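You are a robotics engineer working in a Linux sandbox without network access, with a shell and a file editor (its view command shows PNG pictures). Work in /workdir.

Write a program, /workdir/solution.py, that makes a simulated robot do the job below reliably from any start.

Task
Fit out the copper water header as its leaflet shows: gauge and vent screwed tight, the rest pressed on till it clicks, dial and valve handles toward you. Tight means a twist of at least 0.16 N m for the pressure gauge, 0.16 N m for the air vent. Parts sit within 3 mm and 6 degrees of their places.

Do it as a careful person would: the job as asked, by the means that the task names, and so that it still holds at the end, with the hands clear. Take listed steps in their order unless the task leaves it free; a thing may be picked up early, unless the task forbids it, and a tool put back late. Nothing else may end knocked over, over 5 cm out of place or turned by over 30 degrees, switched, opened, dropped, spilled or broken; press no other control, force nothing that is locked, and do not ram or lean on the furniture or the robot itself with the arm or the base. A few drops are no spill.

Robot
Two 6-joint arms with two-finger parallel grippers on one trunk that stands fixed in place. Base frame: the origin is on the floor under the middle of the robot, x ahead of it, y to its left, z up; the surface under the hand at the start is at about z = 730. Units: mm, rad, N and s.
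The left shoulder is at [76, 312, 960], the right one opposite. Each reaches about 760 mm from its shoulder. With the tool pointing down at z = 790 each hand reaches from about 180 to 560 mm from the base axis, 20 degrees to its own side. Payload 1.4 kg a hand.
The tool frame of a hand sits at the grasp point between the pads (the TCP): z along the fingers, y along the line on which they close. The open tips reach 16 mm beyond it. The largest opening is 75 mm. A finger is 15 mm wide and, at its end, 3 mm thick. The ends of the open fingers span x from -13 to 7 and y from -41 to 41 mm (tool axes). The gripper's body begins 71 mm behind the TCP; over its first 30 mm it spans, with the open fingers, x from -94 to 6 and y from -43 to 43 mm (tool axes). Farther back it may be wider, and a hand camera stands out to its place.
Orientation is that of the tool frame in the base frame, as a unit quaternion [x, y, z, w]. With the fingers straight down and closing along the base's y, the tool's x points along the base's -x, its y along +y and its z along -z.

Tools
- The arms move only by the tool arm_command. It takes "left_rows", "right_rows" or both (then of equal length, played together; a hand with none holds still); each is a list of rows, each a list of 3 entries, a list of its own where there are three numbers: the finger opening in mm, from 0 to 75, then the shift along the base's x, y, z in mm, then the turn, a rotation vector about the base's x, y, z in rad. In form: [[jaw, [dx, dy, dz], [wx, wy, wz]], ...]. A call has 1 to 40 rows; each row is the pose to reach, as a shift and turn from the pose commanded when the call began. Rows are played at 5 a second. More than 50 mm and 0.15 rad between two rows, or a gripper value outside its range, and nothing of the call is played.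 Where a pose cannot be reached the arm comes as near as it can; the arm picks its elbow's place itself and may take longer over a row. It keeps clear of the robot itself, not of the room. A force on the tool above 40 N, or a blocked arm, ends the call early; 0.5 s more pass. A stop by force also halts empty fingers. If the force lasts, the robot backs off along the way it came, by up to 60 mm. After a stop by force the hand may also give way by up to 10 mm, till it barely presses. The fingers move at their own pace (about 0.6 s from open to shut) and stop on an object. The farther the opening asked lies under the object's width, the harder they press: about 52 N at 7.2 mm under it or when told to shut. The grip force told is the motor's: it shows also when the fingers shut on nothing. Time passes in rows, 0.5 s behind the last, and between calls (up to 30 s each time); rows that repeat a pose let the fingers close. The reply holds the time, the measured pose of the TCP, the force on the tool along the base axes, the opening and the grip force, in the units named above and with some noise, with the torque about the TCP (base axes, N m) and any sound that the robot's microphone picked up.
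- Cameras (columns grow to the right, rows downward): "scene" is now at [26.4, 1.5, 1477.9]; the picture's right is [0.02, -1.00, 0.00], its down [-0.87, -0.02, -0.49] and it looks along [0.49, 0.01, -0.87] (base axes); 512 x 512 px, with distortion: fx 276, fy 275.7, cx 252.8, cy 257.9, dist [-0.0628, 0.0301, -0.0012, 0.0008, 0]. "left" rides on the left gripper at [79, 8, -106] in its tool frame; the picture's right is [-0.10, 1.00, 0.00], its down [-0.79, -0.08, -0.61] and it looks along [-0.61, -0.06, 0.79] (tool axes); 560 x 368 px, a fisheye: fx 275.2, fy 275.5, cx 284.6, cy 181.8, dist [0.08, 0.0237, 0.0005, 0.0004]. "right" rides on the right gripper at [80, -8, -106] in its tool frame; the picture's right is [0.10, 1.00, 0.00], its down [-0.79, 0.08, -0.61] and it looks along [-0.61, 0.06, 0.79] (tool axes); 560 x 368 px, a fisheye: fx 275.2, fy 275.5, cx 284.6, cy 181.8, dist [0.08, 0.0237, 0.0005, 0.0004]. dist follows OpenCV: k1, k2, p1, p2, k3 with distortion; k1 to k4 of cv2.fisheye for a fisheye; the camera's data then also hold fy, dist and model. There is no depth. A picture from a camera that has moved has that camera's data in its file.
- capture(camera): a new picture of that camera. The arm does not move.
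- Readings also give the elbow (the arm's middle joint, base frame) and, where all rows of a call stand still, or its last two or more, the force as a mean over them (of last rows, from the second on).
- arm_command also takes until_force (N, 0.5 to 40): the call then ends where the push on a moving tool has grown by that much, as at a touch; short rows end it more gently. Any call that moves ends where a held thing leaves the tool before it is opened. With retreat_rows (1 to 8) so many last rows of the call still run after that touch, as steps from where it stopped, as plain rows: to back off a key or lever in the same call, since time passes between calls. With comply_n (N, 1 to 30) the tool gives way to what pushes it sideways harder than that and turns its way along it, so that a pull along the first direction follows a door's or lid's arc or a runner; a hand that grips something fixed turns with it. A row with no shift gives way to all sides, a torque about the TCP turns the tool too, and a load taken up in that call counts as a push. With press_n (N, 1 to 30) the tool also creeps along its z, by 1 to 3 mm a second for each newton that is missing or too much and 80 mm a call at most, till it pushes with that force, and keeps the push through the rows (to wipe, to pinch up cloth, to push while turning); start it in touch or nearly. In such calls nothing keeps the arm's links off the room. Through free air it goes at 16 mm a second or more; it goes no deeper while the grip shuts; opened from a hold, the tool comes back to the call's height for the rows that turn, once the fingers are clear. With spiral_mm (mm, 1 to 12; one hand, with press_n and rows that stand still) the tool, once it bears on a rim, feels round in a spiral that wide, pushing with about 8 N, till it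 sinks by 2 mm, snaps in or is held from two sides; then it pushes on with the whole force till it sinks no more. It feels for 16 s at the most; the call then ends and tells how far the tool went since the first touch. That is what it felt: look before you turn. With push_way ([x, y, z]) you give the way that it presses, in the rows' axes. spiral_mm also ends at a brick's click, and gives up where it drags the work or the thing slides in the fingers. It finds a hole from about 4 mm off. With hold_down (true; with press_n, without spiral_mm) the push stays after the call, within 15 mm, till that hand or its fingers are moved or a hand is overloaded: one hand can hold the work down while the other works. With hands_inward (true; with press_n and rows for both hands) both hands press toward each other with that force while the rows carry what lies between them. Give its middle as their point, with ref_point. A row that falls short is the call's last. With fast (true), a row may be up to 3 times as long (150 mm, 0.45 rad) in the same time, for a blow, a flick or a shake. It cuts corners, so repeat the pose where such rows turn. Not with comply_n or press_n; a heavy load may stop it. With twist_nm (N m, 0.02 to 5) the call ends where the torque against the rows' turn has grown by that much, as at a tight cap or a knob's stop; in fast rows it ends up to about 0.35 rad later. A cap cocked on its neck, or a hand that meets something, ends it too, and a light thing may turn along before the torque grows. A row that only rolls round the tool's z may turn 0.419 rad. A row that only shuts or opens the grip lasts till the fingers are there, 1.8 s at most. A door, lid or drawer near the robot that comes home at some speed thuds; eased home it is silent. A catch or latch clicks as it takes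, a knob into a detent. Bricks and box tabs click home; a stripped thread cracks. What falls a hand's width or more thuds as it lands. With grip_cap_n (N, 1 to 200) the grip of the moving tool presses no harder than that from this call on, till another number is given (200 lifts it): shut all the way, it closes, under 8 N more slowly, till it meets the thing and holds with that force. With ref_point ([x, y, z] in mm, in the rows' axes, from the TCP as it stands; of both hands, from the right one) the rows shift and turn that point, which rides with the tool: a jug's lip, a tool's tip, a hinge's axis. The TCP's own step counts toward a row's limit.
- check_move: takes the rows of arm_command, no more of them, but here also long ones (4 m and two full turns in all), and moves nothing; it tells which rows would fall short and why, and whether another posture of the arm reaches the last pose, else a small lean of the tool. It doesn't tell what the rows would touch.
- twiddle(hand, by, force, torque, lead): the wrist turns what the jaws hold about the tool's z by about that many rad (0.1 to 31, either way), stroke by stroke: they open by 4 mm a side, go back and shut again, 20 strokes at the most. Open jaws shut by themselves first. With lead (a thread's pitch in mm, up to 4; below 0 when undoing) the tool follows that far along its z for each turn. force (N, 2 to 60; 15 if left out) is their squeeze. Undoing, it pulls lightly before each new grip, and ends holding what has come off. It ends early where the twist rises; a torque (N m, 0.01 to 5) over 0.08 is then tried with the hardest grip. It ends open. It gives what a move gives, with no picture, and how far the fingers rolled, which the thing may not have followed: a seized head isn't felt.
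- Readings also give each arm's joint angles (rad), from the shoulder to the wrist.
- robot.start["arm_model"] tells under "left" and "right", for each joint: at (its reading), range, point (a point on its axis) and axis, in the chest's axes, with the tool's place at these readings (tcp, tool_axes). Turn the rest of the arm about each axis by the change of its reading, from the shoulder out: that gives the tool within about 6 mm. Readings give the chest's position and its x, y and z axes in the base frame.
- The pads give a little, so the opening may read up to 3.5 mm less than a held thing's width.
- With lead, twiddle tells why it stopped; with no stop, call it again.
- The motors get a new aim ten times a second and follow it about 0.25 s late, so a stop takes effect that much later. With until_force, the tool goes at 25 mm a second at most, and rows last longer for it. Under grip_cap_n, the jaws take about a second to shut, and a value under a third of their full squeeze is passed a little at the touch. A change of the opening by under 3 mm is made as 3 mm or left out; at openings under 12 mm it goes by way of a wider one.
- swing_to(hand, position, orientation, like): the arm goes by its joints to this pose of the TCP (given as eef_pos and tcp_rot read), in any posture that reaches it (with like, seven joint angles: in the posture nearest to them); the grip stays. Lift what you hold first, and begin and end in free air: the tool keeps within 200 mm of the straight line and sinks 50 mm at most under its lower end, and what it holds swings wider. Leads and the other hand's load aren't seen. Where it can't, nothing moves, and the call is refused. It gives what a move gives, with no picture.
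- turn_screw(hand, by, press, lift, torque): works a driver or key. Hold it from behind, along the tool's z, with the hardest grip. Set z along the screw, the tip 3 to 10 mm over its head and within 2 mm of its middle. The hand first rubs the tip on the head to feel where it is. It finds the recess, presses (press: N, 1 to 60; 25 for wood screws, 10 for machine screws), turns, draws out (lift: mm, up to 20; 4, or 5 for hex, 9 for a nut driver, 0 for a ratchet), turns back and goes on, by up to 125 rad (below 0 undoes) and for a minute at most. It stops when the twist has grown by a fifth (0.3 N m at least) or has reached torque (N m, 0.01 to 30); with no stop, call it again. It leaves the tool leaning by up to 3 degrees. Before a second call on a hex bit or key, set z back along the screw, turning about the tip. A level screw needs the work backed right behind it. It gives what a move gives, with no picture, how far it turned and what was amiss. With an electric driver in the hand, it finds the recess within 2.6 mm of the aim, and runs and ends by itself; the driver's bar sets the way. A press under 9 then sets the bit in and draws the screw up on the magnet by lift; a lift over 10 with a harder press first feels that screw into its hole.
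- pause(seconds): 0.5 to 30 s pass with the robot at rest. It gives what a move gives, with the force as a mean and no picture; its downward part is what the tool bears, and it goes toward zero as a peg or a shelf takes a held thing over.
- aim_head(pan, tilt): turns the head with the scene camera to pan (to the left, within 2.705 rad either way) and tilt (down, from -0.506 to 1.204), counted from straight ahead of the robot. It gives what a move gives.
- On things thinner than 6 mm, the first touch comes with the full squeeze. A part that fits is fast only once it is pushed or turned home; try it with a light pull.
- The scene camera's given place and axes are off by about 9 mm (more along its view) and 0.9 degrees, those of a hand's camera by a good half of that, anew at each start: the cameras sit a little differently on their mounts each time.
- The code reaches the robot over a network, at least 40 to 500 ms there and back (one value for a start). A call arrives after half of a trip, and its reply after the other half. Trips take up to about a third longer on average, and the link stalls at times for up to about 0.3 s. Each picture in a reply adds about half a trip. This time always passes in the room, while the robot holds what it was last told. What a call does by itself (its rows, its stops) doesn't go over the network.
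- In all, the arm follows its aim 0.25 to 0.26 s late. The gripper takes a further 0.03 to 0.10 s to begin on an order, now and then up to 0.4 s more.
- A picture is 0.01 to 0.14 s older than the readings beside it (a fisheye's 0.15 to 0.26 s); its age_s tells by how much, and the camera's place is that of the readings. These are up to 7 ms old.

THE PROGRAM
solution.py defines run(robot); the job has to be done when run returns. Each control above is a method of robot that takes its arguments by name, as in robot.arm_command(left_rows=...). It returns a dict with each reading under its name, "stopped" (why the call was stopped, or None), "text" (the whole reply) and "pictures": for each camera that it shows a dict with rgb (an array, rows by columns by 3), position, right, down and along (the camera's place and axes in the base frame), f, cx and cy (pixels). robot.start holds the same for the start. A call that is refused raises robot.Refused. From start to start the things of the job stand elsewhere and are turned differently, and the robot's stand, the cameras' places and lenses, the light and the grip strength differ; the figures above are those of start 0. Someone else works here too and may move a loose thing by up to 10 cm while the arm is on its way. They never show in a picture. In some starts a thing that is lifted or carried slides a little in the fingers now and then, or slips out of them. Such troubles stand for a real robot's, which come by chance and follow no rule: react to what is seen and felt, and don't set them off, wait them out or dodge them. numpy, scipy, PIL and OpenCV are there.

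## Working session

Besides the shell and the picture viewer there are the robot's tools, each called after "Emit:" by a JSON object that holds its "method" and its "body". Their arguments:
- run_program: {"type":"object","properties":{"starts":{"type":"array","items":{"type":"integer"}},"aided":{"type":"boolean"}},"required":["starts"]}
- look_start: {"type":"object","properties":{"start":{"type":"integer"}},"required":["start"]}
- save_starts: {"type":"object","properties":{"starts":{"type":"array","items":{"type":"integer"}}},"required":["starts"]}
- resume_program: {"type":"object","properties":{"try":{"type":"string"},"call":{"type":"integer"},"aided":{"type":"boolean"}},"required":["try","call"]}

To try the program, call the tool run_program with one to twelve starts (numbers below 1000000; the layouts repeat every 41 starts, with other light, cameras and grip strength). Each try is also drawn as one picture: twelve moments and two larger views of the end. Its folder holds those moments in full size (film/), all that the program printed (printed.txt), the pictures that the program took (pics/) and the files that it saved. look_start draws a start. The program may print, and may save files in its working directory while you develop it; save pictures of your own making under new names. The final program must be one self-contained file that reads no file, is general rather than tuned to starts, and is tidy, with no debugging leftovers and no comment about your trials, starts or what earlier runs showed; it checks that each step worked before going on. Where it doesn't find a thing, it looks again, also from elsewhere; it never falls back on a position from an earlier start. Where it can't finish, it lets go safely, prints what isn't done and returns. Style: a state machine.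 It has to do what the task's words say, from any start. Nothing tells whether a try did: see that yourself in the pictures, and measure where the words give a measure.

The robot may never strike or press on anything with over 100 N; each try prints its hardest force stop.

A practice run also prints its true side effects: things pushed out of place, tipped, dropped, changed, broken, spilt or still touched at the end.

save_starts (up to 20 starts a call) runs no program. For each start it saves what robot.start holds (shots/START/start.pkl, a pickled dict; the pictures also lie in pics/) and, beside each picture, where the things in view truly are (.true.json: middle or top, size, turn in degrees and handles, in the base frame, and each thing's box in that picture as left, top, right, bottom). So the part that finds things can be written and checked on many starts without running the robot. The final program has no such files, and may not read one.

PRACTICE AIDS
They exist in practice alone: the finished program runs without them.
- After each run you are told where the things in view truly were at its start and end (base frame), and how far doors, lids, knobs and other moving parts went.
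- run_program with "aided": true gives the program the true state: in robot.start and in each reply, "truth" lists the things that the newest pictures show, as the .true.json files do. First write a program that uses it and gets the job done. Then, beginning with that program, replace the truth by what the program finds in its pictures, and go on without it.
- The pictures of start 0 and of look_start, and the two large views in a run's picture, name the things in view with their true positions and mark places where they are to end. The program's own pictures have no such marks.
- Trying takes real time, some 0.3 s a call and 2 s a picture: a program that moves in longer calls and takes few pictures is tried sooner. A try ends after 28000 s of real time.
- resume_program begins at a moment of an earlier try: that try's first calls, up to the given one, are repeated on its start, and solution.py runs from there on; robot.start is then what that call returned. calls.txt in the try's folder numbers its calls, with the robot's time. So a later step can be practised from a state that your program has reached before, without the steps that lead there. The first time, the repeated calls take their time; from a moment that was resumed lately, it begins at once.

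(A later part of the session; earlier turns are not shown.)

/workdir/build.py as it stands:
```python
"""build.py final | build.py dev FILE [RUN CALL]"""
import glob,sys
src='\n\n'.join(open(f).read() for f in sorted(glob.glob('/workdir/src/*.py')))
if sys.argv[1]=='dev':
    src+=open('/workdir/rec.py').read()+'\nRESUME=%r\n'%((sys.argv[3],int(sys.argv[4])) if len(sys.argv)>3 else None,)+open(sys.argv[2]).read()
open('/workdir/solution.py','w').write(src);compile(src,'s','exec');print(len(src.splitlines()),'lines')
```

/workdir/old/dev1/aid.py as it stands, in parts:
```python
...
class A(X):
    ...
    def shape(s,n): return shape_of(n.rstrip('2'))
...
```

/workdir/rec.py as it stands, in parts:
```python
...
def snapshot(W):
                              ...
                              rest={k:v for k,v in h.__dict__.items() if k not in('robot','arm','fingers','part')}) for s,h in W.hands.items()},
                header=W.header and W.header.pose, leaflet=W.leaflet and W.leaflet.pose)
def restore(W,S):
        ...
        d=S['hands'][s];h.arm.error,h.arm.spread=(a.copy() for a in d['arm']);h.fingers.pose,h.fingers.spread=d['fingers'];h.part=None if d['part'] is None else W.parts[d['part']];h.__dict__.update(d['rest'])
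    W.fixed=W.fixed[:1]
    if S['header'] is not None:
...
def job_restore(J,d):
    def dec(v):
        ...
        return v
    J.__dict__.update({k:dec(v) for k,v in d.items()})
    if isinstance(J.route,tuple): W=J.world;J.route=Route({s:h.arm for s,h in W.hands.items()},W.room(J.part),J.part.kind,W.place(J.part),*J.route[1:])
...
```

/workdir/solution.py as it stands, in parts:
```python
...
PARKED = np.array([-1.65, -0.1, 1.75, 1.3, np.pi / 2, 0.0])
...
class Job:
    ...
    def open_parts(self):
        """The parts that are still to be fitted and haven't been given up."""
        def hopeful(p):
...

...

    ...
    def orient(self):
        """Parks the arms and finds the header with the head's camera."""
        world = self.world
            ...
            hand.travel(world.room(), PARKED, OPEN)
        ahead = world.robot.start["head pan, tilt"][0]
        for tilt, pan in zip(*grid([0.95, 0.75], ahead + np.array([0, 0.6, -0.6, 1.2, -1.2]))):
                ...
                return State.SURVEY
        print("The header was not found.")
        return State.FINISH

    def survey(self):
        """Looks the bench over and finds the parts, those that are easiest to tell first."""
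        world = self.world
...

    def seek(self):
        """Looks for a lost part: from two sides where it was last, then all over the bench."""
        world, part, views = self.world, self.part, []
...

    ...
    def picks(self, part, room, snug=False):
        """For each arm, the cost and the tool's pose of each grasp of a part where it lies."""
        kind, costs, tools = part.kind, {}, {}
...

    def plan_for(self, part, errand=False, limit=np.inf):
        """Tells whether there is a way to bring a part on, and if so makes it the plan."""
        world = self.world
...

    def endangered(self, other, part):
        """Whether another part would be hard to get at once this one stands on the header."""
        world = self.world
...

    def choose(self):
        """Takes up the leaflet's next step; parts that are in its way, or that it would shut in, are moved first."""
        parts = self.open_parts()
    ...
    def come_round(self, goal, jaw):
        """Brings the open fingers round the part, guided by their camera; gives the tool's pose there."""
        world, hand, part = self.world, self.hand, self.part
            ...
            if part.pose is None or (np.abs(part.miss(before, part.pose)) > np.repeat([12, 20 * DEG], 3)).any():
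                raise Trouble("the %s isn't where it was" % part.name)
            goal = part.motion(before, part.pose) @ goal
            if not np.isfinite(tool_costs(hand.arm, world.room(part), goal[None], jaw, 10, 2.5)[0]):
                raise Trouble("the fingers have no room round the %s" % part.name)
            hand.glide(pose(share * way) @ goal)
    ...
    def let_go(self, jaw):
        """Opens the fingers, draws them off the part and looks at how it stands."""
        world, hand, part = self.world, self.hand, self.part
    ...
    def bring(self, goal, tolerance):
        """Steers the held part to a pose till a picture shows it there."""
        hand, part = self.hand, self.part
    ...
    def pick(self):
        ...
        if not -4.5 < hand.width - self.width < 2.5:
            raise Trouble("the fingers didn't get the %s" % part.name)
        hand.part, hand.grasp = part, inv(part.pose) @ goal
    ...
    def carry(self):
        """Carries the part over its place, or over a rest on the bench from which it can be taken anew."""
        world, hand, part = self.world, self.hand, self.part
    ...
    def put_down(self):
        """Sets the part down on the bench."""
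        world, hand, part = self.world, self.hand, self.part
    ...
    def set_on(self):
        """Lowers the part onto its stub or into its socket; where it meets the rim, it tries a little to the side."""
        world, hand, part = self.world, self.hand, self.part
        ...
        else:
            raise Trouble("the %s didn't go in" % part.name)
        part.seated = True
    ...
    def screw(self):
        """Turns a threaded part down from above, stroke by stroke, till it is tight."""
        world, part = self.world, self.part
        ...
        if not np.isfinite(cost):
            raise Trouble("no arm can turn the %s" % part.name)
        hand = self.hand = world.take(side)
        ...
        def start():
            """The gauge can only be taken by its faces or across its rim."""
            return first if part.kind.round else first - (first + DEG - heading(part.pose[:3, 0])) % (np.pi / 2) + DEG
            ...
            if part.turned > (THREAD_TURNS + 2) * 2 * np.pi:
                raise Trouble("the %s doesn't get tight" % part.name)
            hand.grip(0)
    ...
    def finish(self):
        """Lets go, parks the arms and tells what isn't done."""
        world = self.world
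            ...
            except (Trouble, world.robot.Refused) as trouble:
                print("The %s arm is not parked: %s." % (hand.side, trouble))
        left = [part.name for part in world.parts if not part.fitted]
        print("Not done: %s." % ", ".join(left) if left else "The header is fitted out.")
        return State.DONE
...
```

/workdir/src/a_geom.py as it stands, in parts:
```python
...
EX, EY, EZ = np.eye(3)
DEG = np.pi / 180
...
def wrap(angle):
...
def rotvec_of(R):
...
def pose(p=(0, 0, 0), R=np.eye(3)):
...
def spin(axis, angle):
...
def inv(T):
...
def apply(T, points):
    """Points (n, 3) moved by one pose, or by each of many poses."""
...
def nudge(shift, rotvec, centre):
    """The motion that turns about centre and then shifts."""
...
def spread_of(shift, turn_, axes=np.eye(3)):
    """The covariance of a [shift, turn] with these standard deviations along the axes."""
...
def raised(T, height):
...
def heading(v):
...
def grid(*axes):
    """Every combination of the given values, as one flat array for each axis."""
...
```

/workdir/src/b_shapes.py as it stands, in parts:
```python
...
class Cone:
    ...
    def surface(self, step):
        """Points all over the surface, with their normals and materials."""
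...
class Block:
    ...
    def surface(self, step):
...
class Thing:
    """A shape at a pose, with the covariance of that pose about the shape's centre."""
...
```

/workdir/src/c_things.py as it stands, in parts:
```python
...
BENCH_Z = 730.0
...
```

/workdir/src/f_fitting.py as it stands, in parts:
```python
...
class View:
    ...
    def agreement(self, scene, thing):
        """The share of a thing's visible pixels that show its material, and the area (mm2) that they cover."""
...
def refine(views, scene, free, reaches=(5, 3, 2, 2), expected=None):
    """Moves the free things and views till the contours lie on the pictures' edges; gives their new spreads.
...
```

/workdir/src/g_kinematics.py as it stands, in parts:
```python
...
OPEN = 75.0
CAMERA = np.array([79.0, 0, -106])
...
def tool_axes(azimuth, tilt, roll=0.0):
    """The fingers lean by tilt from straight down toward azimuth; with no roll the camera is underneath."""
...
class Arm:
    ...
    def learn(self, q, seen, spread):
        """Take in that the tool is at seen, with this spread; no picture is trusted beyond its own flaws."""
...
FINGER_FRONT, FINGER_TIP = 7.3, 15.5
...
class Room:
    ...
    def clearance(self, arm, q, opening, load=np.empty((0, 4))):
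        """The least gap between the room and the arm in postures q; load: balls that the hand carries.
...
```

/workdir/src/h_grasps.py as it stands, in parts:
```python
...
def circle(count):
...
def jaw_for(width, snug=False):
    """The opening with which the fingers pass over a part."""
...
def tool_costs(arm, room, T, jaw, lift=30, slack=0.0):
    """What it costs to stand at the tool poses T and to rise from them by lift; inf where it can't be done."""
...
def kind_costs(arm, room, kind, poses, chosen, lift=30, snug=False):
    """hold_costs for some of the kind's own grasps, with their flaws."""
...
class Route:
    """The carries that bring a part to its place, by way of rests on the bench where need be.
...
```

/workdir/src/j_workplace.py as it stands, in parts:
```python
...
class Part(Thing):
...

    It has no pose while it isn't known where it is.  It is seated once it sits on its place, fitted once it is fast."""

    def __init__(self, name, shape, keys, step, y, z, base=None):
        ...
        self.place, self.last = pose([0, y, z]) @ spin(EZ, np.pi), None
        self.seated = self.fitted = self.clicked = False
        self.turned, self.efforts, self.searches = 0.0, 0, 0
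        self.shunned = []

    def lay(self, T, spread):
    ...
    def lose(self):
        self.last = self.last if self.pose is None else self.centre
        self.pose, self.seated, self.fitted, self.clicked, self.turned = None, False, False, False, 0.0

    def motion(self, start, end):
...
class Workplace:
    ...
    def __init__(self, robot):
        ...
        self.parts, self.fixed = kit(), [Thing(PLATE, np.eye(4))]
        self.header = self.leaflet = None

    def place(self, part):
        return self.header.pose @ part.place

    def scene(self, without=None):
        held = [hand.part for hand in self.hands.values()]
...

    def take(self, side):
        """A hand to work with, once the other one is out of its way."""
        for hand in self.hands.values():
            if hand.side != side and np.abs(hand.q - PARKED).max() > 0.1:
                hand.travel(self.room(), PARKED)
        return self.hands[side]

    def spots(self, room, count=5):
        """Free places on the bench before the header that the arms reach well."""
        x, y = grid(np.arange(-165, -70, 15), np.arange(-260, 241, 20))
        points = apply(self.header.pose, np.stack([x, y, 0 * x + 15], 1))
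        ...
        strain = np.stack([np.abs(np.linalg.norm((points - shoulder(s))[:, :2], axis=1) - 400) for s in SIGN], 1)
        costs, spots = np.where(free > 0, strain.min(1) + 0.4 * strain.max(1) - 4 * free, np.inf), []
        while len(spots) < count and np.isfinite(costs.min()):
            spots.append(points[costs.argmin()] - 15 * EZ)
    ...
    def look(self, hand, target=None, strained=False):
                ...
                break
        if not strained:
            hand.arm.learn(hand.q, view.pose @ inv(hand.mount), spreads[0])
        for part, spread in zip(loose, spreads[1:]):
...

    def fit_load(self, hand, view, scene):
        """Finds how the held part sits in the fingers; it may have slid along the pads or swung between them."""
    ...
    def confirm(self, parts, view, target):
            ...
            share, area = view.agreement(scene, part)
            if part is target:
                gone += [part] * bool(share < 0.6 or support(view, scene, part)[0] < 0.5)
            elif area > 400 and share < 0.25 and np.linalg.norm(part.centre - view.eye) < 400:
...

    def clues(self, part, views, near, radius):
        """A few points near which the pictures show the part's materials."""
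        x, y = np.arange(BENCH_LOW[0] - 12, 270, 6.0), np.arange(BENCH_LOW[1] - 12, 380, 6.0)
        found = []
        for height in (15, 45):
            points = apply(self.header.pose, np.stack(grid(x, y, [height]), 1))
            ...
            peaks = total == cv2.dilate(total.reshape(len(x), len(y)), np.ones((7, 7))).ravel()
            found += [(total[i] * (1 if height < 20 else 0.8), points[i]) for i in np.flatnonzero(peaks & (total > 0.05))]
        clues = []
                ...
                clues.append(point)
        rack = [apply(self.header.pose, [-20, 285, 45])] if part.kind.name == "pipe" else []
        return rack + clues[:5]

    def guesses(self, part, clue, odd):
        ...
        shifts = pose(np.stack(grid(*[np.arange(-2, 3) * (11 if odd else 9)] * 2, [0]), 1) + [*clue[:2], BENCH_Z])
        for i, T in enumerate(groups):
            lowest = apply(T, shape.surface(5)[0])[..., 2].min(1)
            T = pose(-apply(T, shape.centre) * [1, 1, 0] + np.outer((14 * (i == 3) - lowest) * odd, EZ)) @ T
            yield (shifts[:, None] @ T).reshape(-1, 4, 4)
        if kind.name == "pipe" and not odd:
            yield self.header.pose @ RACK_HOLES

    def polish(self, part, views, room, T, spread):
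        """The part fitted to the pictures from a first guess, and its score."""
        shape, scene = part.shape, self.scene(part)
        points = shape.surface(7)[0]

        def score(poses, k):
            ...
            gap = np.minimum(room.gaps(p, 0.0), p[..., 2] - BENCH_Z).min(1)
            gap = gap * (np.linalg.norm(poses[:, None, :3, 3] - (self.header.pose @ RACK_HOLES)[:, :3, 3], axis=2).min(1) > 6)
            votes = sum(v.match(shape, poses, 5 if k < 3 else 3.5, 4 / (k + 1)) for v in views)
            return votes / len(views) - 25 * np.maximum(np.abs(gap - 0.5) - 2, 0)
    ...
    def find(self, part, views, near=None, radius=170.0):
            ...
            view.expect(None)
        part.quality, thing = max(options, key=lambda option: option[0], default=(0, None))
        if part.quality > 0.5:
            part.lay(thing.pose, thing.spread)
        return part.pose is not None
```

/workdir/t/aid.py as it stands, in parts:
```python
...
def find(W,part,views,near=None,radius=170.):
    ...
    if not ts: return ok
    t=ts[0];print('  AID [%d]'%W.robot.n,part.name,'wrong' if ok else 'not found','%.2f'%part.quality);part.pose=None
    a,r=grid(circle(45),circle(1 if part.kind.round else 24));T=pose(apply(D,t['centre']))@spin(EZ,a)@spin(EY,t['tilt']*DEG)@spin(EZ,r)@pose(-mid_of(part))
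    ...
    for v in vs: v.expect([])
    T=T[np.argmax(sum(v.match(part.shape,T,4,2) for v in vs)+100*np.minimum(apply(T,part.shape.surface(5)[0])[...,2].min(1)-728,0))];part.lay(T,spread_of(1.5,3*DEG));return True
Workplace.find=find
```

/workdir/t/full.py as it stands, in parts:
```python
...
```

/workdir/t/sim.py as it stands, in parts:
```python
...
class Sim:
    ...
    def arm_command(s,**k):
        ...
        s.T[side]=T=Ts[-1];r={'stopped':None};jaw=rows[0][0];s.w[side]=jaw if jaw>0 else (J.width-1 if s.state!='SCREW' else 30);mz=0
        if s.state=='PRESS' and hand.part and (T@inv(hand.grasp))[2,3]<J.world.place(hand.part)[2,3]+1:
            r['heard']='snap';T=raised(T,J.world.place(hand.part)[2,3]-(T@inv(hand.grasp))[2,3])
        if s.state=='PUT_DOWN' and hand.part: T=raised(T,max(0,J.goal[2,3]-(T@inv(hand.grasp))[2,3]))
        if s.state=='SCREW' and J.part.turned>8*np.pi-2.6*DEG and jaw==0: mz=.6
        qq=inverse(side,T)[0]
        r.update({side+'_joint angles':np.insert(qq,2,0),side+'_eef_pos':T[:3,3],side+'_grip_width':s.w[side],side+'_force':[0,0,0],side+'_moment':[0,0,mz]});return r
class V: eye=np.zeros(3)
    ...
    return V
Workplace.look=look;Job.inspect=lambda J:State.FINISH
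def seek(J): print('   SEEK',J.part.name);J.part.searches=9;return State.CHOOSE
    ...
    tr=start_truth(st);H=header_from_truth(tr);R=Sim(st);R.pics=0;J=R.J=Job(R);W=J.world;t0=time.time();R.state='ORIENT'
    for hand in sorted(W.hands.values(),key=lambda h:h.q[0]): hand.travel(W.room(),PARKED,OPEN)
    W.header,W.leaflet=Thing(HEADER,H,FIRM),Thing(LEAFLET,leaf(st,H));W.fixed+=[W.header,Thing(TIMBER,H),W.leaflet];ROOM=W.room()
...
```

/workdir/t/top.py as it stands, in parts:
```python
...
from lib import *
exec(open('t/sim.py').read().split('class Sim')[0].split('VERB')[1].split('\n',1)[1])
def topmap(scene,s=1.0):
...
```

```bash
cd /workdir; cat > ed.py <<'E'
def sub(path,a,b):
    path='/workdir/'+path;s=open(path).read();assert s.count(a)==1,(path,a[:70],s.count(a));open(path,'w').write(s.replace(a,b))
def cut(path,a,b,new):
    """replace from the start of a up to (not including) b"""
    path='/workdir/'+path;s=open(path).read();assert s.count(a)==1,(path,a[:70],s.count(a));i=s.index(a);j=s.index(b,i+1) if b else len(s);open(path,'w').write(s[:i]+new+s[j:])
E
./py - <<'E'
from ed import *
J='src/j_workplace.py'
sub(J,'''    It has no pose while it isn't known where it is.  It is seated once it sits on its place, fitted once it is fast."""''',
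'''    It has no pose while it isn't known where it is.  It is seated once it stands on its place, fast once it has
    clicked or is tight, and fitted once it also faces the right way."""''')
sub(J,'''        self.seated = self.fitted = self.clicked = False
        self.turned, self.efforts, self.searches = 0.0, 0, 0
        self.shunned = []
''','''        self.seated = self.fast = self.fitted = False
        self.efforts = self.searches = self.presses = 0
        self.turned, self.shunned = 0.0, []

    @property
    def captive(self):
        return self.fast or self.turned > 0
''')
sub(J,'''        self.pose, self.seated, self.fitted, self.clicked, self.turned = None, False, False, False, 0.0
''','''        self.pose, self.seated, self.fitted = None, False, False
''')
sub(J,'''    def scene(self, without=None):''','''    def twist(self, part):
        """How far a part has yet to turn about the upright to face as it should."""
        return 0.0 if part.kind.round else wrap(heading(self.place(part)[:3, 0]) - heading(part.pose[:3, 0]))

    def seat(self, part):
        """Notes whether a part stands on its place.

        A thread ends whole turns from where it began, so a dial has to face the right way from the start."""
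        x, y, z = part.pose[:3, 3] - self.place(part)[:3, 3]
        part.seated = np.hypot(x, y) < 6 and -5 < z < part.kind.entry - 2 and part.pose[2, 2] > np.cos(8 * DEG)
        if part.kind.threaded and not part.captive and abs(self.twist(part)) > 3.5 * DEG:
            part.seated = False
        if not part.seated:
            part.fast, part.turned, part.presses = False, 0.0, 0

    def scene(self, without=None):''')
sub(J,'''        costs, spots = np.where(free > 0, strain.min(1) + 0.4 * strain.max(1) - 4 * free, np.inf), []
''','''        costs = strain.min(1) + 0.4 * strain.max(1) - 4 * free + 1.5 * np.maximum(-120 - x, 0)
        costs, spots = np.where(free > 0, costs, np.inf), []
''')
cut(J,'''        if not strained:
            hand.arm.learn''','''    def fit_load''','''        if view.sure < 0.3:
            for thing, T in zip([view] + loose, expected):
                thing.pose = T
        else:
            for part, spread in zip(loose, spreads[1:]):
                part.spread = spread + spread_of(0.5, 0.5 * DEG)
            if not strained:
                hand.arm.learn(hand.q, view.pose @ inv(hand.mount), spreads[0])
        if hand.part:
            self.fit_load(hand, view, scene)
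        if view.sure > 0.4 or target:
            self.confirm([p for p in sighted if p is target or not p.seated], view, target)
        return view

''')
sub(J,'''            if part is target:
                gone''','''            if part is target and not part.captive:
                gone''')
sub(J,'''    def clues(self, part, views, near, radius):
        """A few points near which the pictures show the part's materials."""''','''    def homes(self, part):
        """Poses in which a part is held upright: on its place, if it was last seen there, and in the pipes' rack."""
        place, homes = self.place(part), []
        if part.last is not None and np.linalg.norm(part.last - apply(place, part.shape.centre)) < 30:
            rise, twist = grid(np.linspace(0, part.kind.entry / 2, 3), circle(1 if part.kind.round else 12))
            homes.append(pose(np.outer(rise, EZ)) @ place @ spin(EZ, twist))
        return homes + [self.header.pose @ RACK_HOLES] * (part.kind.name == "pipe")

    def clues(self, part, views, near, radius):
        """The part's homes, and a few points near which the pictures show its materials."""''')
sub(J,'''        for height in (15, 45):''','''        for height, trust in ((15, 1.0), (45, 0.8), (70, 0.6)):''')
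sub(J,'''total[i] * (1 if height < 20 else 0.8), points[i])''','''total[i] * trust, points[i])''')
sub(J,'''        rack = [apply(self.header.pose, [-20, 285, 45])] if part.kind.name == "pipe" else []
        return rack + clues[:5]
''','''        return [apply(poses, part.kind.middle).mean(0) for poses in self.homes(part)] + clues[:5]
''')
cut(J,'''        for i, T in enumerate(groups):''','''    def polish''','''        for i, T in enumerate(groups):
            lowest = apply(T, shape.surface(5)[0])[..., 2].min(1)
            rise = -lowest if i < 3 else np.maximum(14 - lowest, clue[2] - BENCH_Z - apply(T, shape.centre)[:, 2])
            T = pose(-apply(T, shape.centre) * [1, 1, 0] + np.outer(rise * odd, EZ)) @ T
            yield (shifts[:, None] @ T).reshape(-1, 4, 4)
        for poses in self.homes(part):
            if not odd and np.linalg.norm(apply(poses, kind.middle) - clue, axis=1).min() < 60:
                yield poses

''')
sub(J,'''        points = shape.surface(7)[0]
''','''        points, homes = shape.surface(7)[0], np.vstack([self.place(part)[None], *self.homes(part)])[:, :3, 3]
''')
sub(J,'''            gap = gap * (np.linalg.norm(poses[:, None, :3, 3] - (self.header.pose @ RACK_HOLES)[:, :3, 3], axis=2).min(1) > 6)
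''','''            gap = gap * (np.linalg.norm(poses[:, None, :3, 3] - homes, axis=2).min(1) > 6)
''')
sub(J,'''        part.quality, thing = max(options, key=lambda option: option[0], default=(0, None))
        if part.quality > 0.5:
            part.lay(thing.pose, thing.spread)
''','''        best, thing = max(options, key=lambda option: option[0], default=(0, None))
        if best > 0.5:
            part.lay(thing.pose, thing.spread)
            self.seat(part)
''')
E
cat > src/k_job.py <<'E'
# --------------------------------------------------------------------------
# The job: a state machine.  Each state's method does one step, checks it and names the next state.
# --------------------------------------------------------------------------

State = Enum("State", "ORIENT SURVEY CHOOSE SEEK PICK CARRY PUT_DOWN SET_ON PRESS PUSH_HOME SCREW INSPECT "
                      "RECOVER LAY_DOWN FINISH DONE")

MOST_EFFORTS, MOST_SEARCHES, MOST_TROUBLES = 20, 3, 60
THREAD_TURNS, THREAD_PITCH = 4.0, 1.5
TIGHT = 0.4  # N m over the free thread's torque: well above the 0.16 asked for, as the reading holds some friction.
PECKS = np.array([[0, 0], [1.5, 0], [-1.5, 0], [0, 1.5], [0, -1.5], [3, 0], [-3, 0]])


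class Job:
    def __init__(self, robot):
        self.world = Workplace(robot)
        self.hand = self.part = self.route = self.goal = self.plan = None
        self.width, self.plain = 0.0, False
        self.troubles = self.fumbles = self.inspections = 0

    def open_parts(self):
        """The parts that are still to be fitted and haven't been given up."""
        def hopeful(p):
            return p.efforts < MOST_EFFORTS and (p.pose is not None or p.searches < MOST_SEARCHES)

        return [p for p in self.world.parts
                if not p.fitted and hopeful(p) and (p.base is None or hopeful(p.base) or p.base.seated and p.base.fast)]

    # ---- seeing what there is

    def orient(self):
        """Parks the arms and finds the header with the head's camera."""
        world = self.world
        for hand in sorted(world.hands.values(), key=lambda h: h.q[0]):
            hand.travel(world.room(), PARKED, OPEN)
        ahead = world.robot.start["head pan, tilt"][0]
        for tilt, pan in zip(*grid([0.95, 0.75], ahead + np.array([0, 0.6, -0.6, 1.2, -1.2]))):
            view = world.head_view(pan, float(tilt))
            header = world.spot_header(view)
            if header and abs(heading(header.centre) - pan) > 0.2:
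                view = world.head_view(heading(header.centre))
                header = world.spot_header(view)
            if header:
                world.anchor(header, view)
                return State.SURVEY
        print("The header was not found.")
        return State.FINISH

    def survey(self):
        """Looks the bench over and finds the parts, those that are easiest to tell first."""
        world = self.world
        views = world.sweep()
        world.fit_leaflet(views, (20, 12, 7, 4, 2))
        for part in sorted(world.parts, key=lambda p: ["valve", "gauge", "vent", "cap", "pipe"].index(p.kind.name)):
            if part.pose is None:
                world.find(part, views)
        return State.CHOOSE

    def seek(self):
        """Looks for a lost part: from two sides where it was last, then all over the bench."""
        world, part, views = self.world, self.part, []
        part.searches += 1
        for _ in range(2 if part.last is not None else 0):
            views += world.look_at(np.append(part.last[:2], BENCH_Z + 15), [v.eye for v in views])
        if not (views and world.find(part, views, part.last)):
            views += world.sweep([v.eye for v in views] + [world.header.centre + 300 * EZ] * (part.searches > 1))
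            for lost in world.parts:
                if lost.pose is None:
                    world.find(lost, views)
        if part.pose is not None:
            part.searches, part.efforts = 0, part.efforts + 1
        return State.CHOOSE

    # ---- planning

    def picks(self, part, room, snug=False):
        """For each arm, the cost and the tool's pose of each grasp of a part where it lies."""
        kind, costs, tools = part.kind, {}, {}
        lift = 45 if kind.name == "pipe" else 30
        for side, hand in self.world.hands.items():
            cost, tool = (a[0] for a in kind_costs(hand.arm, room, kind, part.pose[None], slice(None), lift, snug))
            for shunned_side, T in part.shunned:
                apart = np.linalg.norm(tool[:, :3, 3] - T[:3, 3], axis=1) + 40 * np.linalg.norm(rotvec_of(inv(T) @ tool), axis=1)
                cost = cost + (shunned_side == side) * 5 * np.exp(-(apart / 14) ** 2)
            costs[side], tools[side] = cost, tool
        return costs, tools

    def plan_for(self, part, errand=False, limit=np.inf):
        """Tells whether there is a way to bring a part on, and if so makes it the plan."""
        world = self.world
        room, arms = world.room(part), {side: hand.arm for side, hand in world.hands.items()}
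        place = part.pose if part.seated else world.place(part)
        route = Route(arms, room, part.kind, place, world.spots(room)[:0 if part.seated else None], errand)
        for snug in (False, True):
            costs, tools = self.picks(part, room, snug)
            cost, side, k = route.first(costs)
            if cost < limit:
                self.part, self.route, self.plan = part, route, (side, tools[side][k], jaw_for(part.kind.widths[k], snug))
                self.width, self.plain = part.kind.widths[k], part.kind.plain[k]
                return True
        return False

    def endangered(self, other, part):
        """Whether another part would be hard to get at once this one stands on the header."""
        world = self.world
        if np.linalg.norm((other.centre - world.place(part)[:3, 3])[:2]) > 220 or other.kind.name == "pipe":
            return False
        later = min(c.min() for c in self.picks(other, world.room(other, [Thing(part.shape, world.place(part))]))[0].values())
        return later > 3.5 and later > 1 + min(c.min() for c in self.picks(other, world.room(other))[0].values())

    def choose(self):
        """Takes up the leaflet's next step; parts that are in its way, or that it would shut in, are moved first."""
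        parts = self.open_parts()
        if not parts:
            return State.INSPECT
        for self.part in parts:
            if self.part.pose is None:
                return State.SEEK
        due = sorted((p for p in parts if p.step == parts[0].step), key=lambda p: not p.seated)
        part = self.part = due[0]
        if part.seated:
            if part.kind.threaded:
                return State.SCREW
            if (part.fast or part.presses % 2 == 0) and self.plan_for(part):
                return State.PICK
            part.efforts += 5 * part.fast
            return State.CHOOSE if part.fast else State.PUSH_HOME
        loose = [p for p in parts if not p.seated]
        for limit, part in [(limit, part) for limit in (14, np.inf) for part in due]:
            if self.plan_for(part, limit=limit):
                for other in loose:
                    if other is not part and self.endangered(other, part) and self.plan_for(other, True):
                        break
                return State.PICK
        ends = np.array([due[0].centre, self.world.place(due[0])[:3, 3]])
        near = {p: np.linalg.norm((ends - p.centre)[:, :2], axis=1).min() for p in loose if p is not due[0]}
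        for other in sorted(near, key=near.get):
            if near[other] < 130 and other.kind.name != "pipe" and self.plan_for(other, True):
                return State.PICK
        due[0].efforts += 4
        due[0].lose()
        return State.CHOOSE

    # ---- taking and leaving

    def follow(self, goal):
        """Looks at the part again, and gives the pose that the tool should take now instead of goal."""
        part, before = self.part, self.part.pose
        self.world.look(self.hand, part)
        if part.pose is None or (np.abs(part.miss(before, part.pose)) > np.repeat([12, 20 * DEG], 3)).any():
            raise Trouble("the %s isn't where it was" % part.name)
        return part.motion(before, part.pose) @ goal

    def come_round(self, goal, jaw):
        """Brings the open fingers round the part, guided by their camera; gives the tool's pose there."""
        world, hand, part = self.world, self.hand, self.part
        way = hand.way_out(world.room(), goal, jaw)
        hand.travel(world.room(), pose(way) @ goal, jaw)
        part.spread = part.spread + (not part.seated) * spread_of([2, 2, 0.7], 2 * DEG)
        for share, tolerance in ((0.35, 3), (0, 1.2)):
            goal = self.follow(goal)
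            if not np.isfinite(tool_costs(hand.arm, world.room(part), goal[None], jaw, 10, 2.5)[0]):
                raise Trouble("the fingers have no room round the %s" % part.name)
            hand.settle(pose(share * way) @ goal, tolerance)
        return goal

    def let_go(self):
        """Opens the fingers, draws them off the part and looks at how it stands."""
        world, hand, part = self.world, self.hand, self.part
        hand.grip(jaw_for(max(self.width, hand.width)))
        hand.part, part.spread = None, spread_of([1.5, 1.5, 1], 3 * DEG)
        hand.glide(pose(hand.way_out(world.room(), hand.tool, hand.jaw)) @ hand.tool)
        world.look(hand, part)
        if part.pose is None:
            raise Trouble("the %s isn't where it was left" % part.name)
        world.seat(part)

    def pick(self):
        """Takes hold of the part as planned, and lifts it unless it stands on its place."""
        side, goal, jaw = self.plan
        hand = self.hand = self.world.take(side)
        part, self.fumbles = self.part, 0
        part.efforts += 1
        part.shunned.append((side, goal))
        goal = self.come_round(goal, jaw)
        hand.grip(0)
        if not -4.5 < hand.width - self.width < 2.5:
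            raise Trouble("the fingers didn't get the %s" % part.name)
        hand.part, hand.clicked = part, False
        hand.grasp = hand.taken = inv(part.pose) @ goal @ pose(apply(inv(goal), hand.tool[:3, 3]) * [1, 0, 1])
        if part.seated:
            return State.PRESS
        hand.glide(raised(hand.tool, 45 if part.kind.name == "pipe" else 30), 8)
        self.world.look(hand)
        part.shunned.pop()
        return State.CARRY

    def carry(self):
        """Carries the part over its place, or over a rest on the bench from which it can be taken anew."""
        world, hand, part = self.world, self.hand, self.part
        trusted = self.plain and (hand.sure > 0.4 or part.efforts > 6)
        self.goal, final = self.route.goal(hand.side, hand.grasp, jaw_for(self.width), trusted)
        if self.goal is None:
            return State.LAY_DOWN
        grasp = hand.grasp
        hand.travel(world.room(), raised(self.goal, part.kind.entry + 22 if final else 28) @ grasp)
        world.look(hand)
        if np.linalg.norm(rotvec_of(inv(grasp) @ hand.grasp)) > 8 * DEG:
            raise Trouble("the %s has swung in the fingers" % part.name)
        return State.SET_ON if final else State.PUT_DOWN

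    def steer(self, goal, tolerance):
        """Moves the held part to a pose, as far as the readings tell."""
        hand = self.hand
        hand.settle(self.part.motion(hand.held, goal) @ hand.tool, tolerance, 8)

    def put_down(self):
        """Sets the part down on the bench."""
        hand, part = self.hand, self.part
        self.steer(raised(self.goal, 5), 2.5)
        hand.sink(0.5 - part.miss(hand.held, self.goal)[2], 8)
        hand.sink(5, 2.5, TOUCH / 2)
        part.lay(raised(hand.held, part.miss(hand.held, self.goal)[2]), spread_of(2, 3 * DEG))
        if hand.force[2] > TOUCH:
            hand.relax()
        self.let_go()
        return State.CHOOSE

    # ---- fitting

    def bring(self, goal, tolerance):
        """Steers the held part to a pose till a picture shows it there."""
        for _ in range(5):
            self.steer(goal, tolerance)
            self.world.look(self.hand)
            miss = self.part.miss(self.part.pose, goal)
            if np.linalg.norm(miss[:2]) < tolerance and abs(miss[2]) < 2 and np.linalg.norm(miss[3:]) < 1.5 * DEG:
                return
        if np.linalg.norm(miss[:3]) > 3 or np.linalg.norm(miss[3:]) > 3 * DEG:
            raise Trouble("the %s couldn't be steered to its place" % self.part.name)

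    def height(self):
        """How far the held part is above its place, by the readings."""
        return self.hand.held[2, 3] + FLEX * self.hand.force[2] - self.world.place(self.part)[2, 3]

    def slide_on(self):
        """Lowers a part that is to be pressed on; tells whether it got past the rim before it met resistance."""
        entry = self.part.kind.entry
        return self.hand.sink(entry + 13, 3.8, TOUCH) and self.height() < entry - 6

    def start_thread(self):
        """Lowers a threaded part and rubs it round on its socket; tells whether a picture shows it in there."""
        hand, part = self.hand, self.part
        hand.sink(10, 3.5, BUMP)
        hand.dither(2.0)
        self.world.look(hand, strained=True)
        miss = part.miss(part.pose, self.goal)
        inside = -miss[2] < part.kind.entry - 2.2 and np.linalg.norm(miss[:2]) < 3 and np.linalg.norm(miss[3:]) < 5 * DEG
        return inside and (hand.sure > 0.5 or part.efforts > 6)

    def set_on(self):
        """Lowers the part onto its stub or into its socket; where it meets the rim, it tries a little to the side."""
        world, hand, part = self.world, self.hand, self.part
        threaded, above = part.kind.threaded, raised(self.goal, part.kind.entry + 4)
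        away = spin(EZ, heading(self.goal[:3, 3] - apply(hand.tool, CAMERA)))
        for peck in PECKS * (1 if threaded else 1.4):
            self.bring(pose(apply(away, [*peck, 0])) @ above, 0.75 if threaded else 1.2)
            if self.start_thread() if threaded else self.slide_on():
                break
            hand.relax()
            hand.glide(raised(hand.tool, max(part.kind.entry + 6 - self.height(), 5)), 4)
            world.look(hand)
        else:
            raise Trouble("the %s didn't go in" % part.name)
        part.seated = True
        if not threaded:
            return State.PRESS
        hand.relax()
        part.pose = raised(self.goal, THREAD_TURNS * THREAD_PITCH)
        self.let_go()
        return State.CHOOSE

    def press(self):
        """Presses the held part on till it clicks, and turns its handle to the front."""
        world, hand, part = self.world, self.hand, self.part
        place = world.place(part)
        if not part.fast:
            part.presses += 1
            part.fast = hand.press(place[:3, 3], self.height() + 4)
        for _ in range(5 if part.fast and not part.kind.round else 0):
            world.look(hand, strained=True)
            if abs(world.twist(part)) < 1.5 * DEG:
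                break
            hand.push(np.array([0, 0, 0, 0, 0, np.clip(world.twist(part), -0.3, 0.3)]), place[:3, 3])
        part.pose = raised(place, 0 if part.fast else max(self.height(), 1)) @ spin(EZ, -world.twist(part))
        self.let_go()
        self.judge(part)
        return State.CHOOSE

    def push_home(self):
        """Presses a part home from above with the shut fingertips, where a grip on it wouldn't hold."""
        world, part = self.world, self.part
        part.efforts, part.presses = part.efforts + 1, part.presses + 1
        tools = pushing_tools(apply(part.pose, 2 * part.kind.middle))
        costs = {side: tool_costs(hand.arm, world.room(part), tools, 0) + 3 * np.abs(tools[:, 2, 0] + 0.3)
                 for side, hand in world.hands.items()}
        side = min(costs, key=lambda s: costs[s].min())
        if not np.isfinite(costs[side].min()):
            raise Trouble("no arm can push on the %s" % part.name)
        hand, goal = world.take(side), tools[costs[side].argmin()]
        self.hand = hand
        hand.travel(world.room(), raised(goal, 28), 0)
        for rise in (10, 5):
            goal = self.follow(goal)
            hand.settle(raised(goal, rise), 1)
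        hand.clicked = False
        if hand.sink(18, 3, TOUCH):
            part.fast = hand.press(part.pose[:3, 3], part.pose[2, 3] - world.place(part)[2, 3] + 5)
        if part.fast:
            part.pose = raised(part.pose, world.place(part)[2, 3] - part.pose[2, 3])
        hand.glide(raised(goal, 25), 6)
        self.judge(part)
        return State.CHOOSE

    def judge(self, part, tolerance=3.5 * DEG):
        """Counts a part as fitted if it is fast on its place and faces the right way."""
        twist = self.world.twist(part)
        part.fitted = part.seated and part.fast and abs(twist) < tolerance
        if part.fitted:
            part.pose = self.world.place(part) @ spin(EZ, -twist)
        elif part.fast:
            part.efforts += 3

    def screw(self):
        """Turns a threaded part down from above, stroke by stroke, till it is tight."""
        world, part = self.world, self.part
        part.efforts += 1
        jaw, height = (70, 57) if part.kind.name == "gauge" else (46, 52)
        top = apply(world.place(part), [0, 0, height + THREAD_TURNS * THREAD_PITCH])
        ranges = {side: stroke_range(hand.arm, world.room(part), top - 6 * EZ, jaw) for side, hand in world.hands.items()}
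        side = min(ranges, key=ranges.get)
        cost, lean, first, last = ranges[side]
        if not np.isfinite(cost):
            raise Trouble("no arm can turn the %s" % part.name)
        hand = self.hand = world.take(side)
        free, tight, begun = [], False, part.turned

        def tools(azimuths):
            drop = min(part.turned / (2 * np.pi), THREAD_TURNS) * THREAD_PITCH
            return turning_tool(top - drop * EZ, azimuths, lean)

        def start():
            """The gauge can only be taken by its faces or across its rim."""
            return first if part.kind.round else first - (first + DEG - heading(part.pose[:3, 0])) % (np.pi / 2) + DEG

        at = start()
        self.come_round(tools(at), jaw)
        while not tight:
            if part.turned > max(THREAD_TURNS * 2 * np.pi, begun) + 2 * np.pi:
                raise Trouble("the %s doesn't get tight" % part.name)
            hand.grip(0)
            if hand.width < 15:
                raise Trouble("the fingers didn't get the %s" % part.name)
            loaded, careful = 0.0, False
            while at > last + DEG and not tight:
                easy = (THREAD_TURNS - 0.14) * 2 * np.pi - part.turned
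                careful = careful or easy < 3 * DEG
                step = min(at - last, 2.5 * DEG if careful else easy)
                before = hand.tool
                whole = hand.stroke(tools(np.linspace(at, at - step, 2 + int(step / 0.12))[1:]), None if careful else 0.5)
                step = step if whole else -rotvec_of(hand.tool @ inv(before))[2]
                at, part.turned = at - step, part.turned + step
                part.pose = nudge([0, 0, -step * THREAD_PITCH / (2 * np.pi)], -step * EZ, top) @ part.pose
                if whole and not careful:
                    free.append(hand.moment[2])
                torque = hand.moment[2] - (np.median(free) if free else 0.1)
                loaded = (loaded + step) * (torque > TIGHT / 2)
                tight, careful = careful and (torque > TIGHT or loaded > 20 * DEG), careful or not whole
            hand.relax()
            if not tight:
                hand.grip(jaw)
                back, at = at, start()
                hand.stroke(tools(np.linspace(back, at, 2 + int((at - back) / 0.12))[1:]))
                hand.settle(tools(at), 1.3)
                part.spread = spread_of(0.3, [0.3 * DEG, 0.3 * DEG, 4 * DEG])
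                self.follow(tools(at))
        part.fast, self.width = True, jaw - jaw_for(0)
        part.pose = world.place(part) @ spin(EZ, -world.twist(part))
        self.let_go()
        self.judge(part, 5 * DEG)
        return State.CHOOSE

    # ---- the end, and what goes wrong

    def inspect(self):
        """Looks the header over; a part that is missing or faces the wrong way is taken up again."""
        world, views = self.world, []
        self.inspections += 1
        for y in (110, -110):
            views += world.look_at(apply(world.header.pose, [0, y, 80]), [world.header.centre + 400 * EZ])
        views = [view for view in views if view.sure > 0.4]
        for part in world.parts:
            if part.fitted and views:
                part.spread = spread_of(0.5, [0.7 * DEG, 0.7 * DEG, 4 * DEG])
                refine(views, world.scene(), [part], (4, 3, 2))
                share, area = np.array([view.agreement(world.scene(), part) for view in views]).T
                self.judge(part, 5.5 * DEG)
                if area.sum() > 400 and share @ area < 0.3 * area.sum():
                    part.lose()
        return State.CHOOSE if self.open_parts() and self.inspections < 3 else State.FINISH

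    def recover(self):
        """After a trouble: takes the strain off; a loose part in the hand is carried on, anything else let go."""
        world, hand = self.world, self.hand
        if hand is None:
            return State.SURVEY if world.header else State.ORIENT
        hand.relax()
        if hand.part and not hand.part.seated:
            self.fumbles += 1
            self.plain = self.plain and self.fumbles < 2
            if self.fumbles > 3:
                return State.LAY_DOWN
            if world.room().clearance(hand.arm, hand.q, hand.width, hand.load) < 12:
                hand.glide(raised(hand.tool, 20), 6)
            world.look(hand)
            return State.CARRY
        if hand.part or hand.jaw == 0 and hand.width > 6:
            hand.part = None
            hand.grip(jaw_for(hand.width))
        if world.room().clearance(hand.arm, hand.q, hand.width) < 12:
            hand.glide(pose(hand.way_out(world.room(), hand.tool, hand.width)) @ hand.tool, 8)
        return State.CHOOSE

    def lay_down(self):
        """Lowers a part that can't be brought anywhere till it touches something, and lets it go there."""
        hand, part = self.hand, self.part
        part.efforts += 2
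        try:
            hand.sink(hand.headroom(self.world.room()), 4, TOUCH)
            hand.relax()
        finally:
            part.pose, hand.part = hand.held, None
        self.let_go()
        return State.CHOOSE

    def finish(self):
        """Lets go, parks the arms and tells what isn't done."""
        world = self.world
        for hand in world.hands.values():
            try:
                if hand.part and not hand.part.seated:
                    self.lay_down()
                if hand.jaw == 0 and hand.width > 6:
                    hand.part = None
                    hand.grip(jaw_for(hand.width))
                hand.travel(world.room(), PARKED)
            except (Trouble, world.robot.Refused) as trouble:
                print("The %s arm is not parked: %s." % (hand.side, trouble))
        left = [part.name for part in world.parts if not part.fitted]
        print("Not done: %s." % ", ".join(left) if left else "The header is fitted out.")
        return State.DONE

    def step(self, state):
        try:
            return getattr(self, state.name.lower())()
        except (Trouble, self.world.robot.Refused) as trouble:
            print("%s: %s." % (state.name, trouble))
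            self.troubles += 1
            return State.RECOVER if self.troubles < MOST_TROUBLES else State.FINISH


def run(robot):
    job, state = Job(robot), State.ORIENT
    while state is not State.DONE:
        state = job.step(state)
E
cat >> src/h_grasps.py <<'E'


def pushing_tools(point):
    """Tool poses in which the lowest corner of the shut fingertips is at a point."""
    T = tool_axes(*grid(circle(36), np.arange(12, 56, 6) * DEG))
    return pose(point) @ T @ pose([1.5 - FINGER_FRONT, 0, -FINGER_TIP])
E
cat dev.py | head -9; tail -2 train3.txt
```

```text
"""dev loader: executes the src files into this namespace"""
import glob as _g, pickle, time, sys, os, json
for _f in sorted(_g.glob(''+os.environ.get('SRC','/workdir/src')+'/*.py')): exec(compile(open(_f).read(),_f,'exec'))
np.set_printoptions(precision=2,suppress=True,linewidth=170)
def qof(r,h): return np.delete(np.array(r[h+'_joint angles']),2)
def Tof(r,h): return pose(r[h+'_eef_pos'],Rotation.from_quat(r[h+'_tcp_rot']).as_matrix())
def load(run):
    return pickle.load(open(_g.glob(f'/workdir/runs/{run}*')[0]+'/log.pkl','rb'))
def start_truth(s):
3490 0.09 0.5169
4033 0.11 0.4924
```

```bash
cd /workdir; ./py - <<'E'
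from ed import *
K='src/k_job.py';J='src/j_workplace.py'
sub(K,'''        self.hand = self.part = self.route = self.goal = self.plan = None
''','''        self.part = self.route = self.goal = self.plan = None
''')
sub(K,'''    def open_parts(self):''','''    @property
    def hand(self):
        return self.world.hand

    def open_parts(self):''')
sub(K,'''        for hand in sorted(world.hands.values(), key=lambda h: h.q[0]):
            hand.travel(world.room(), PARKED, OPEN)
''','''        world.take(None)
''')
sub(K,'hand = self.hand = self.world.take(side)','hand = self.world.take(side)')
sub(K,'hand = self.hand = world.take(side)','hand = world.take(side)')
sub(K,'''        self.hand = hand
''','')
sub(K,'''    def let_go(self):''','''    def let_go(self, jaw=None):''')
sub(K,'hand.grip(jaw_for(max(self.width, hand.width)))','hand.grip(jaw or jaw_for(hand.width + 1))')
sub(K,'''        part.fast, self.width = True, jaw - jaw_for(0)
        part.pose = world.place(part) @ spin(EZ, -world.twist(part))
        self.let_go()
''','''        part.fast, part.pose = True, world.place(part) @ spin(EZ, -world.twist(part))
        self.let_go(jaw)
''')
sub(K,'''        if hand is None:
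            return State.SURVEY if world.header else State.ORIENT
        hand.relax()
''','''        hand.relax()
''')
sub(K,'''hand.width)) @ hand.tool, 8)
        return State.CHOOSE
''','''hand.width)) @ hand.tool, 8)
        return State.CHOOSE if self.part else State.SURVEY if world.header else State.ORIENT
''')
cut(K,'''        for hand in world.hands.values():
            try:''','''        left = [''','''        try:
            if self.hand.part and not self.hand.part.seated:
                self.lay_down()
            self.recover()
            world.take(None)
        except (Trouble, world.robot.Refused) as trouble:
            print("The arms are not parked: %s." % trouble)
''')
sub(J,'''        self.header = self.leaflet = None
''','''        self.header = self.leaflet = None
        self.hand = self.hands["left"]  # The one that moved last.
''')
cut(J,'''    def take(self, side):''','''    def spots''','''    def take(self, side):
        """Parks the arms, all but the one on this side, and gives the hand to work with."""
        for hand in sorted(self.hands.values(), key=lambda h: h.q[0]):
            if hand.side != side and np.abs(hand.q - PARKED).max() > 0.1:
                self.hand = hand
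                hand.travel(self.room(), PARKED)
        self.hand = self.hands.get(side, self.hand)
        return self.hand

''')
sub('rec.py',"header=W.header and W.header.pose,","side=W.hand.side,header=W.header and W.header.pose,")
sub('rec.py',"    W.fixed=W.fixed[:1]","    W.fixed=W.fixed[:1];W.hand=W.hands[S.get('side','left')]")
sub('rec.py',"    J.__dict__.update({k:dec(v) for k,v in d.items()})","    J.__dict__.update({k:dec(v) for k,v in d.items() if k!='hand'})\n    if d.get('hand'): J.world.hand=dec(d['hand'])")
sub('t/aid.py',",'%.2f'%part.quality)",")")
sub('t/aid.py',"part.lay(T,spread_of(1.5,3*DEG));return True","part.lay(T,spread_of(1.5,3*DEG));W.seat(part);return True")
S='t/sim.py'
cut(S,"        if s.state=='PRESS' and hand.part","        if s.state=='SCREW' and J.part","""        fz=0
        if s.state=='PUT_DOWN' and hand.part: up=max(0,J.goal[2,3]-(T@inv(hand.grasp))[2,3]);T=raised(T,up);fz=4*(up>0)
        if s.state=='SET_ON' and hand.part: up=max(0,J.goal[2,3]+6*J.part.kind.threaded-(T@inv(hand.grasp))[2,3]);T=raised(T,up);fz=7.1*(up>0)
""")
sub(S,"side+'_force':[0,0,0]","side+'_force':[0,0,fz]")
sub(S,"Workplace.look=look;","def press(h,*a): h.relax();return True\nHand.press=press\nWorkplace.look=look;")
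sub(S,"    for hand in sorted(W.hands.values(),key=lambda h:h.q[0]): hand.travel(W.room(),PARKED,OPEN)","    W.take(None)")
E
./py t/sim.py '[0,21]' 0
```

```text
The header is fitted out.
0  pg:L_L^L15 av:L^R22 oc:R37 ic:R30 ov:Lm_R^R22 wv:Rm_R^R30 rv:Lem_ bv:R_R^L29 rv:R^L29 op:L45 wp:L37 bp:L30 rp:L30 | views 10 calls 521 pics 164 76s
The header is fitted out.
21  pg:R15 av:Rm^R15 oc:R15 ic:R15 ov:R_R^R15 wv:R_R^R14 bv:R^R15 rv:R_R^R15 op:R22 wp:R22 bp:R22 rp:R22 | views 9 calls 483 pics 148 45s
```

```bash
cd /workdir; cat t/aid.py t/full.py > t/fa.py; ./py build.py dev t/fa.py
```

```text
2922 lines
```

Emit:
{"method": "run_program", "body": {"starts": [0], "aided": true}}

```text
start 0: the program ran to its end; ended at 1923 s after 1047 calls; force stops 1, the hardest at 42 N; side effects: none; picture: runs/038_start0/film.png
truly, at the start (base frame, mm): red valve middle [587.0, 54.0, 741.0], turned -91.0 degrees; red pipe middle [515.0, 265.0, 781.0], turned 90.0 degrees; blue valve middle [604.0, -237.0, 741.0], turned -159.0 degrees; blue pipe middle [415.0, 265.0, 781.0], turned 90.0 degrees; white valve middle [597.0, -128.0, 741.0], turned -172.0 degrees; white pipe middle [465.0, 265.0, 781.0], turned 90.0 degrees; orange valve middle [587.0, 157.0, 741.0], turned -24.0 degrees; orange pipe middle [565.0, 265.0, 781.0], turned 90.0 degrees; stop cap middle [602.0, -58.0, 745.0], turned -147.0 degrees; stop cap middle [432.0, -202.0, 745.0], turned -142.0 degrees; pressure gauge middle [451.0, 19.0, 746.0], turned 155.0 degrees; air vent middle [431.0, -34.0, 746.0], turned 1.0 degrees; clear cover middle [370.0, 557.0, 746.0], turned -90.0 degrees; thumb nut middle [405.0, 385.0, 737.0], turned 90.0 degrees; thumb nut middle [475.0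, 385.0, 737.0], turned 90.0 degrees; turntable base middle [485.0, 557.0, 758.0], turned -90.0 degrees
truly, at the end (base frame, mm): red valve middle [505.0, 105.0, 822.0], turned -86.0 degrees; red pipe middle [510.0, 105.0, 877.0], turned 23.0 degrees; blue valve middle [505.0, 55.0, 822.0], turned -93.0 degrees; blue pipe middle [510.0, 55.0, 877.0], turned 99.0 degrees; white valve middle [505.0, -45.0, 822.0], turned -91.0 degrees; white pipe middle [620.0, -46.0, 738.0], turned -84.0 degrees; orange valve middle [505.0, -95.0, 822.0], turned -93.0 degrees; orange pipe middle [510.0, -95.0, 877.0], turned 67.0 degrees; stop cap middle [510.0, -145.0, 805.0], turned -145.0 degrees; stop cap middle [510.0, 5.0, 805.0], turned 178.0 degrees; pressure gauge middle [510.0, 170.0, 823.0], turned -90.0 degrees; air vent middle [510.0, -210.0, 821.0], turned 70.0 degrees; clear cover middle [370.0, 557.0, 746.0], turned -90.0 degrees
CARRY: the orange valve has swung in the fingers.
  ^ [599] orange valve
  AID [610] orange valve not found
  AID [950] white pipe wrong
Not done: white pipe.
[1047] END t=1923 real=2052 cpu=413 pics=236
```

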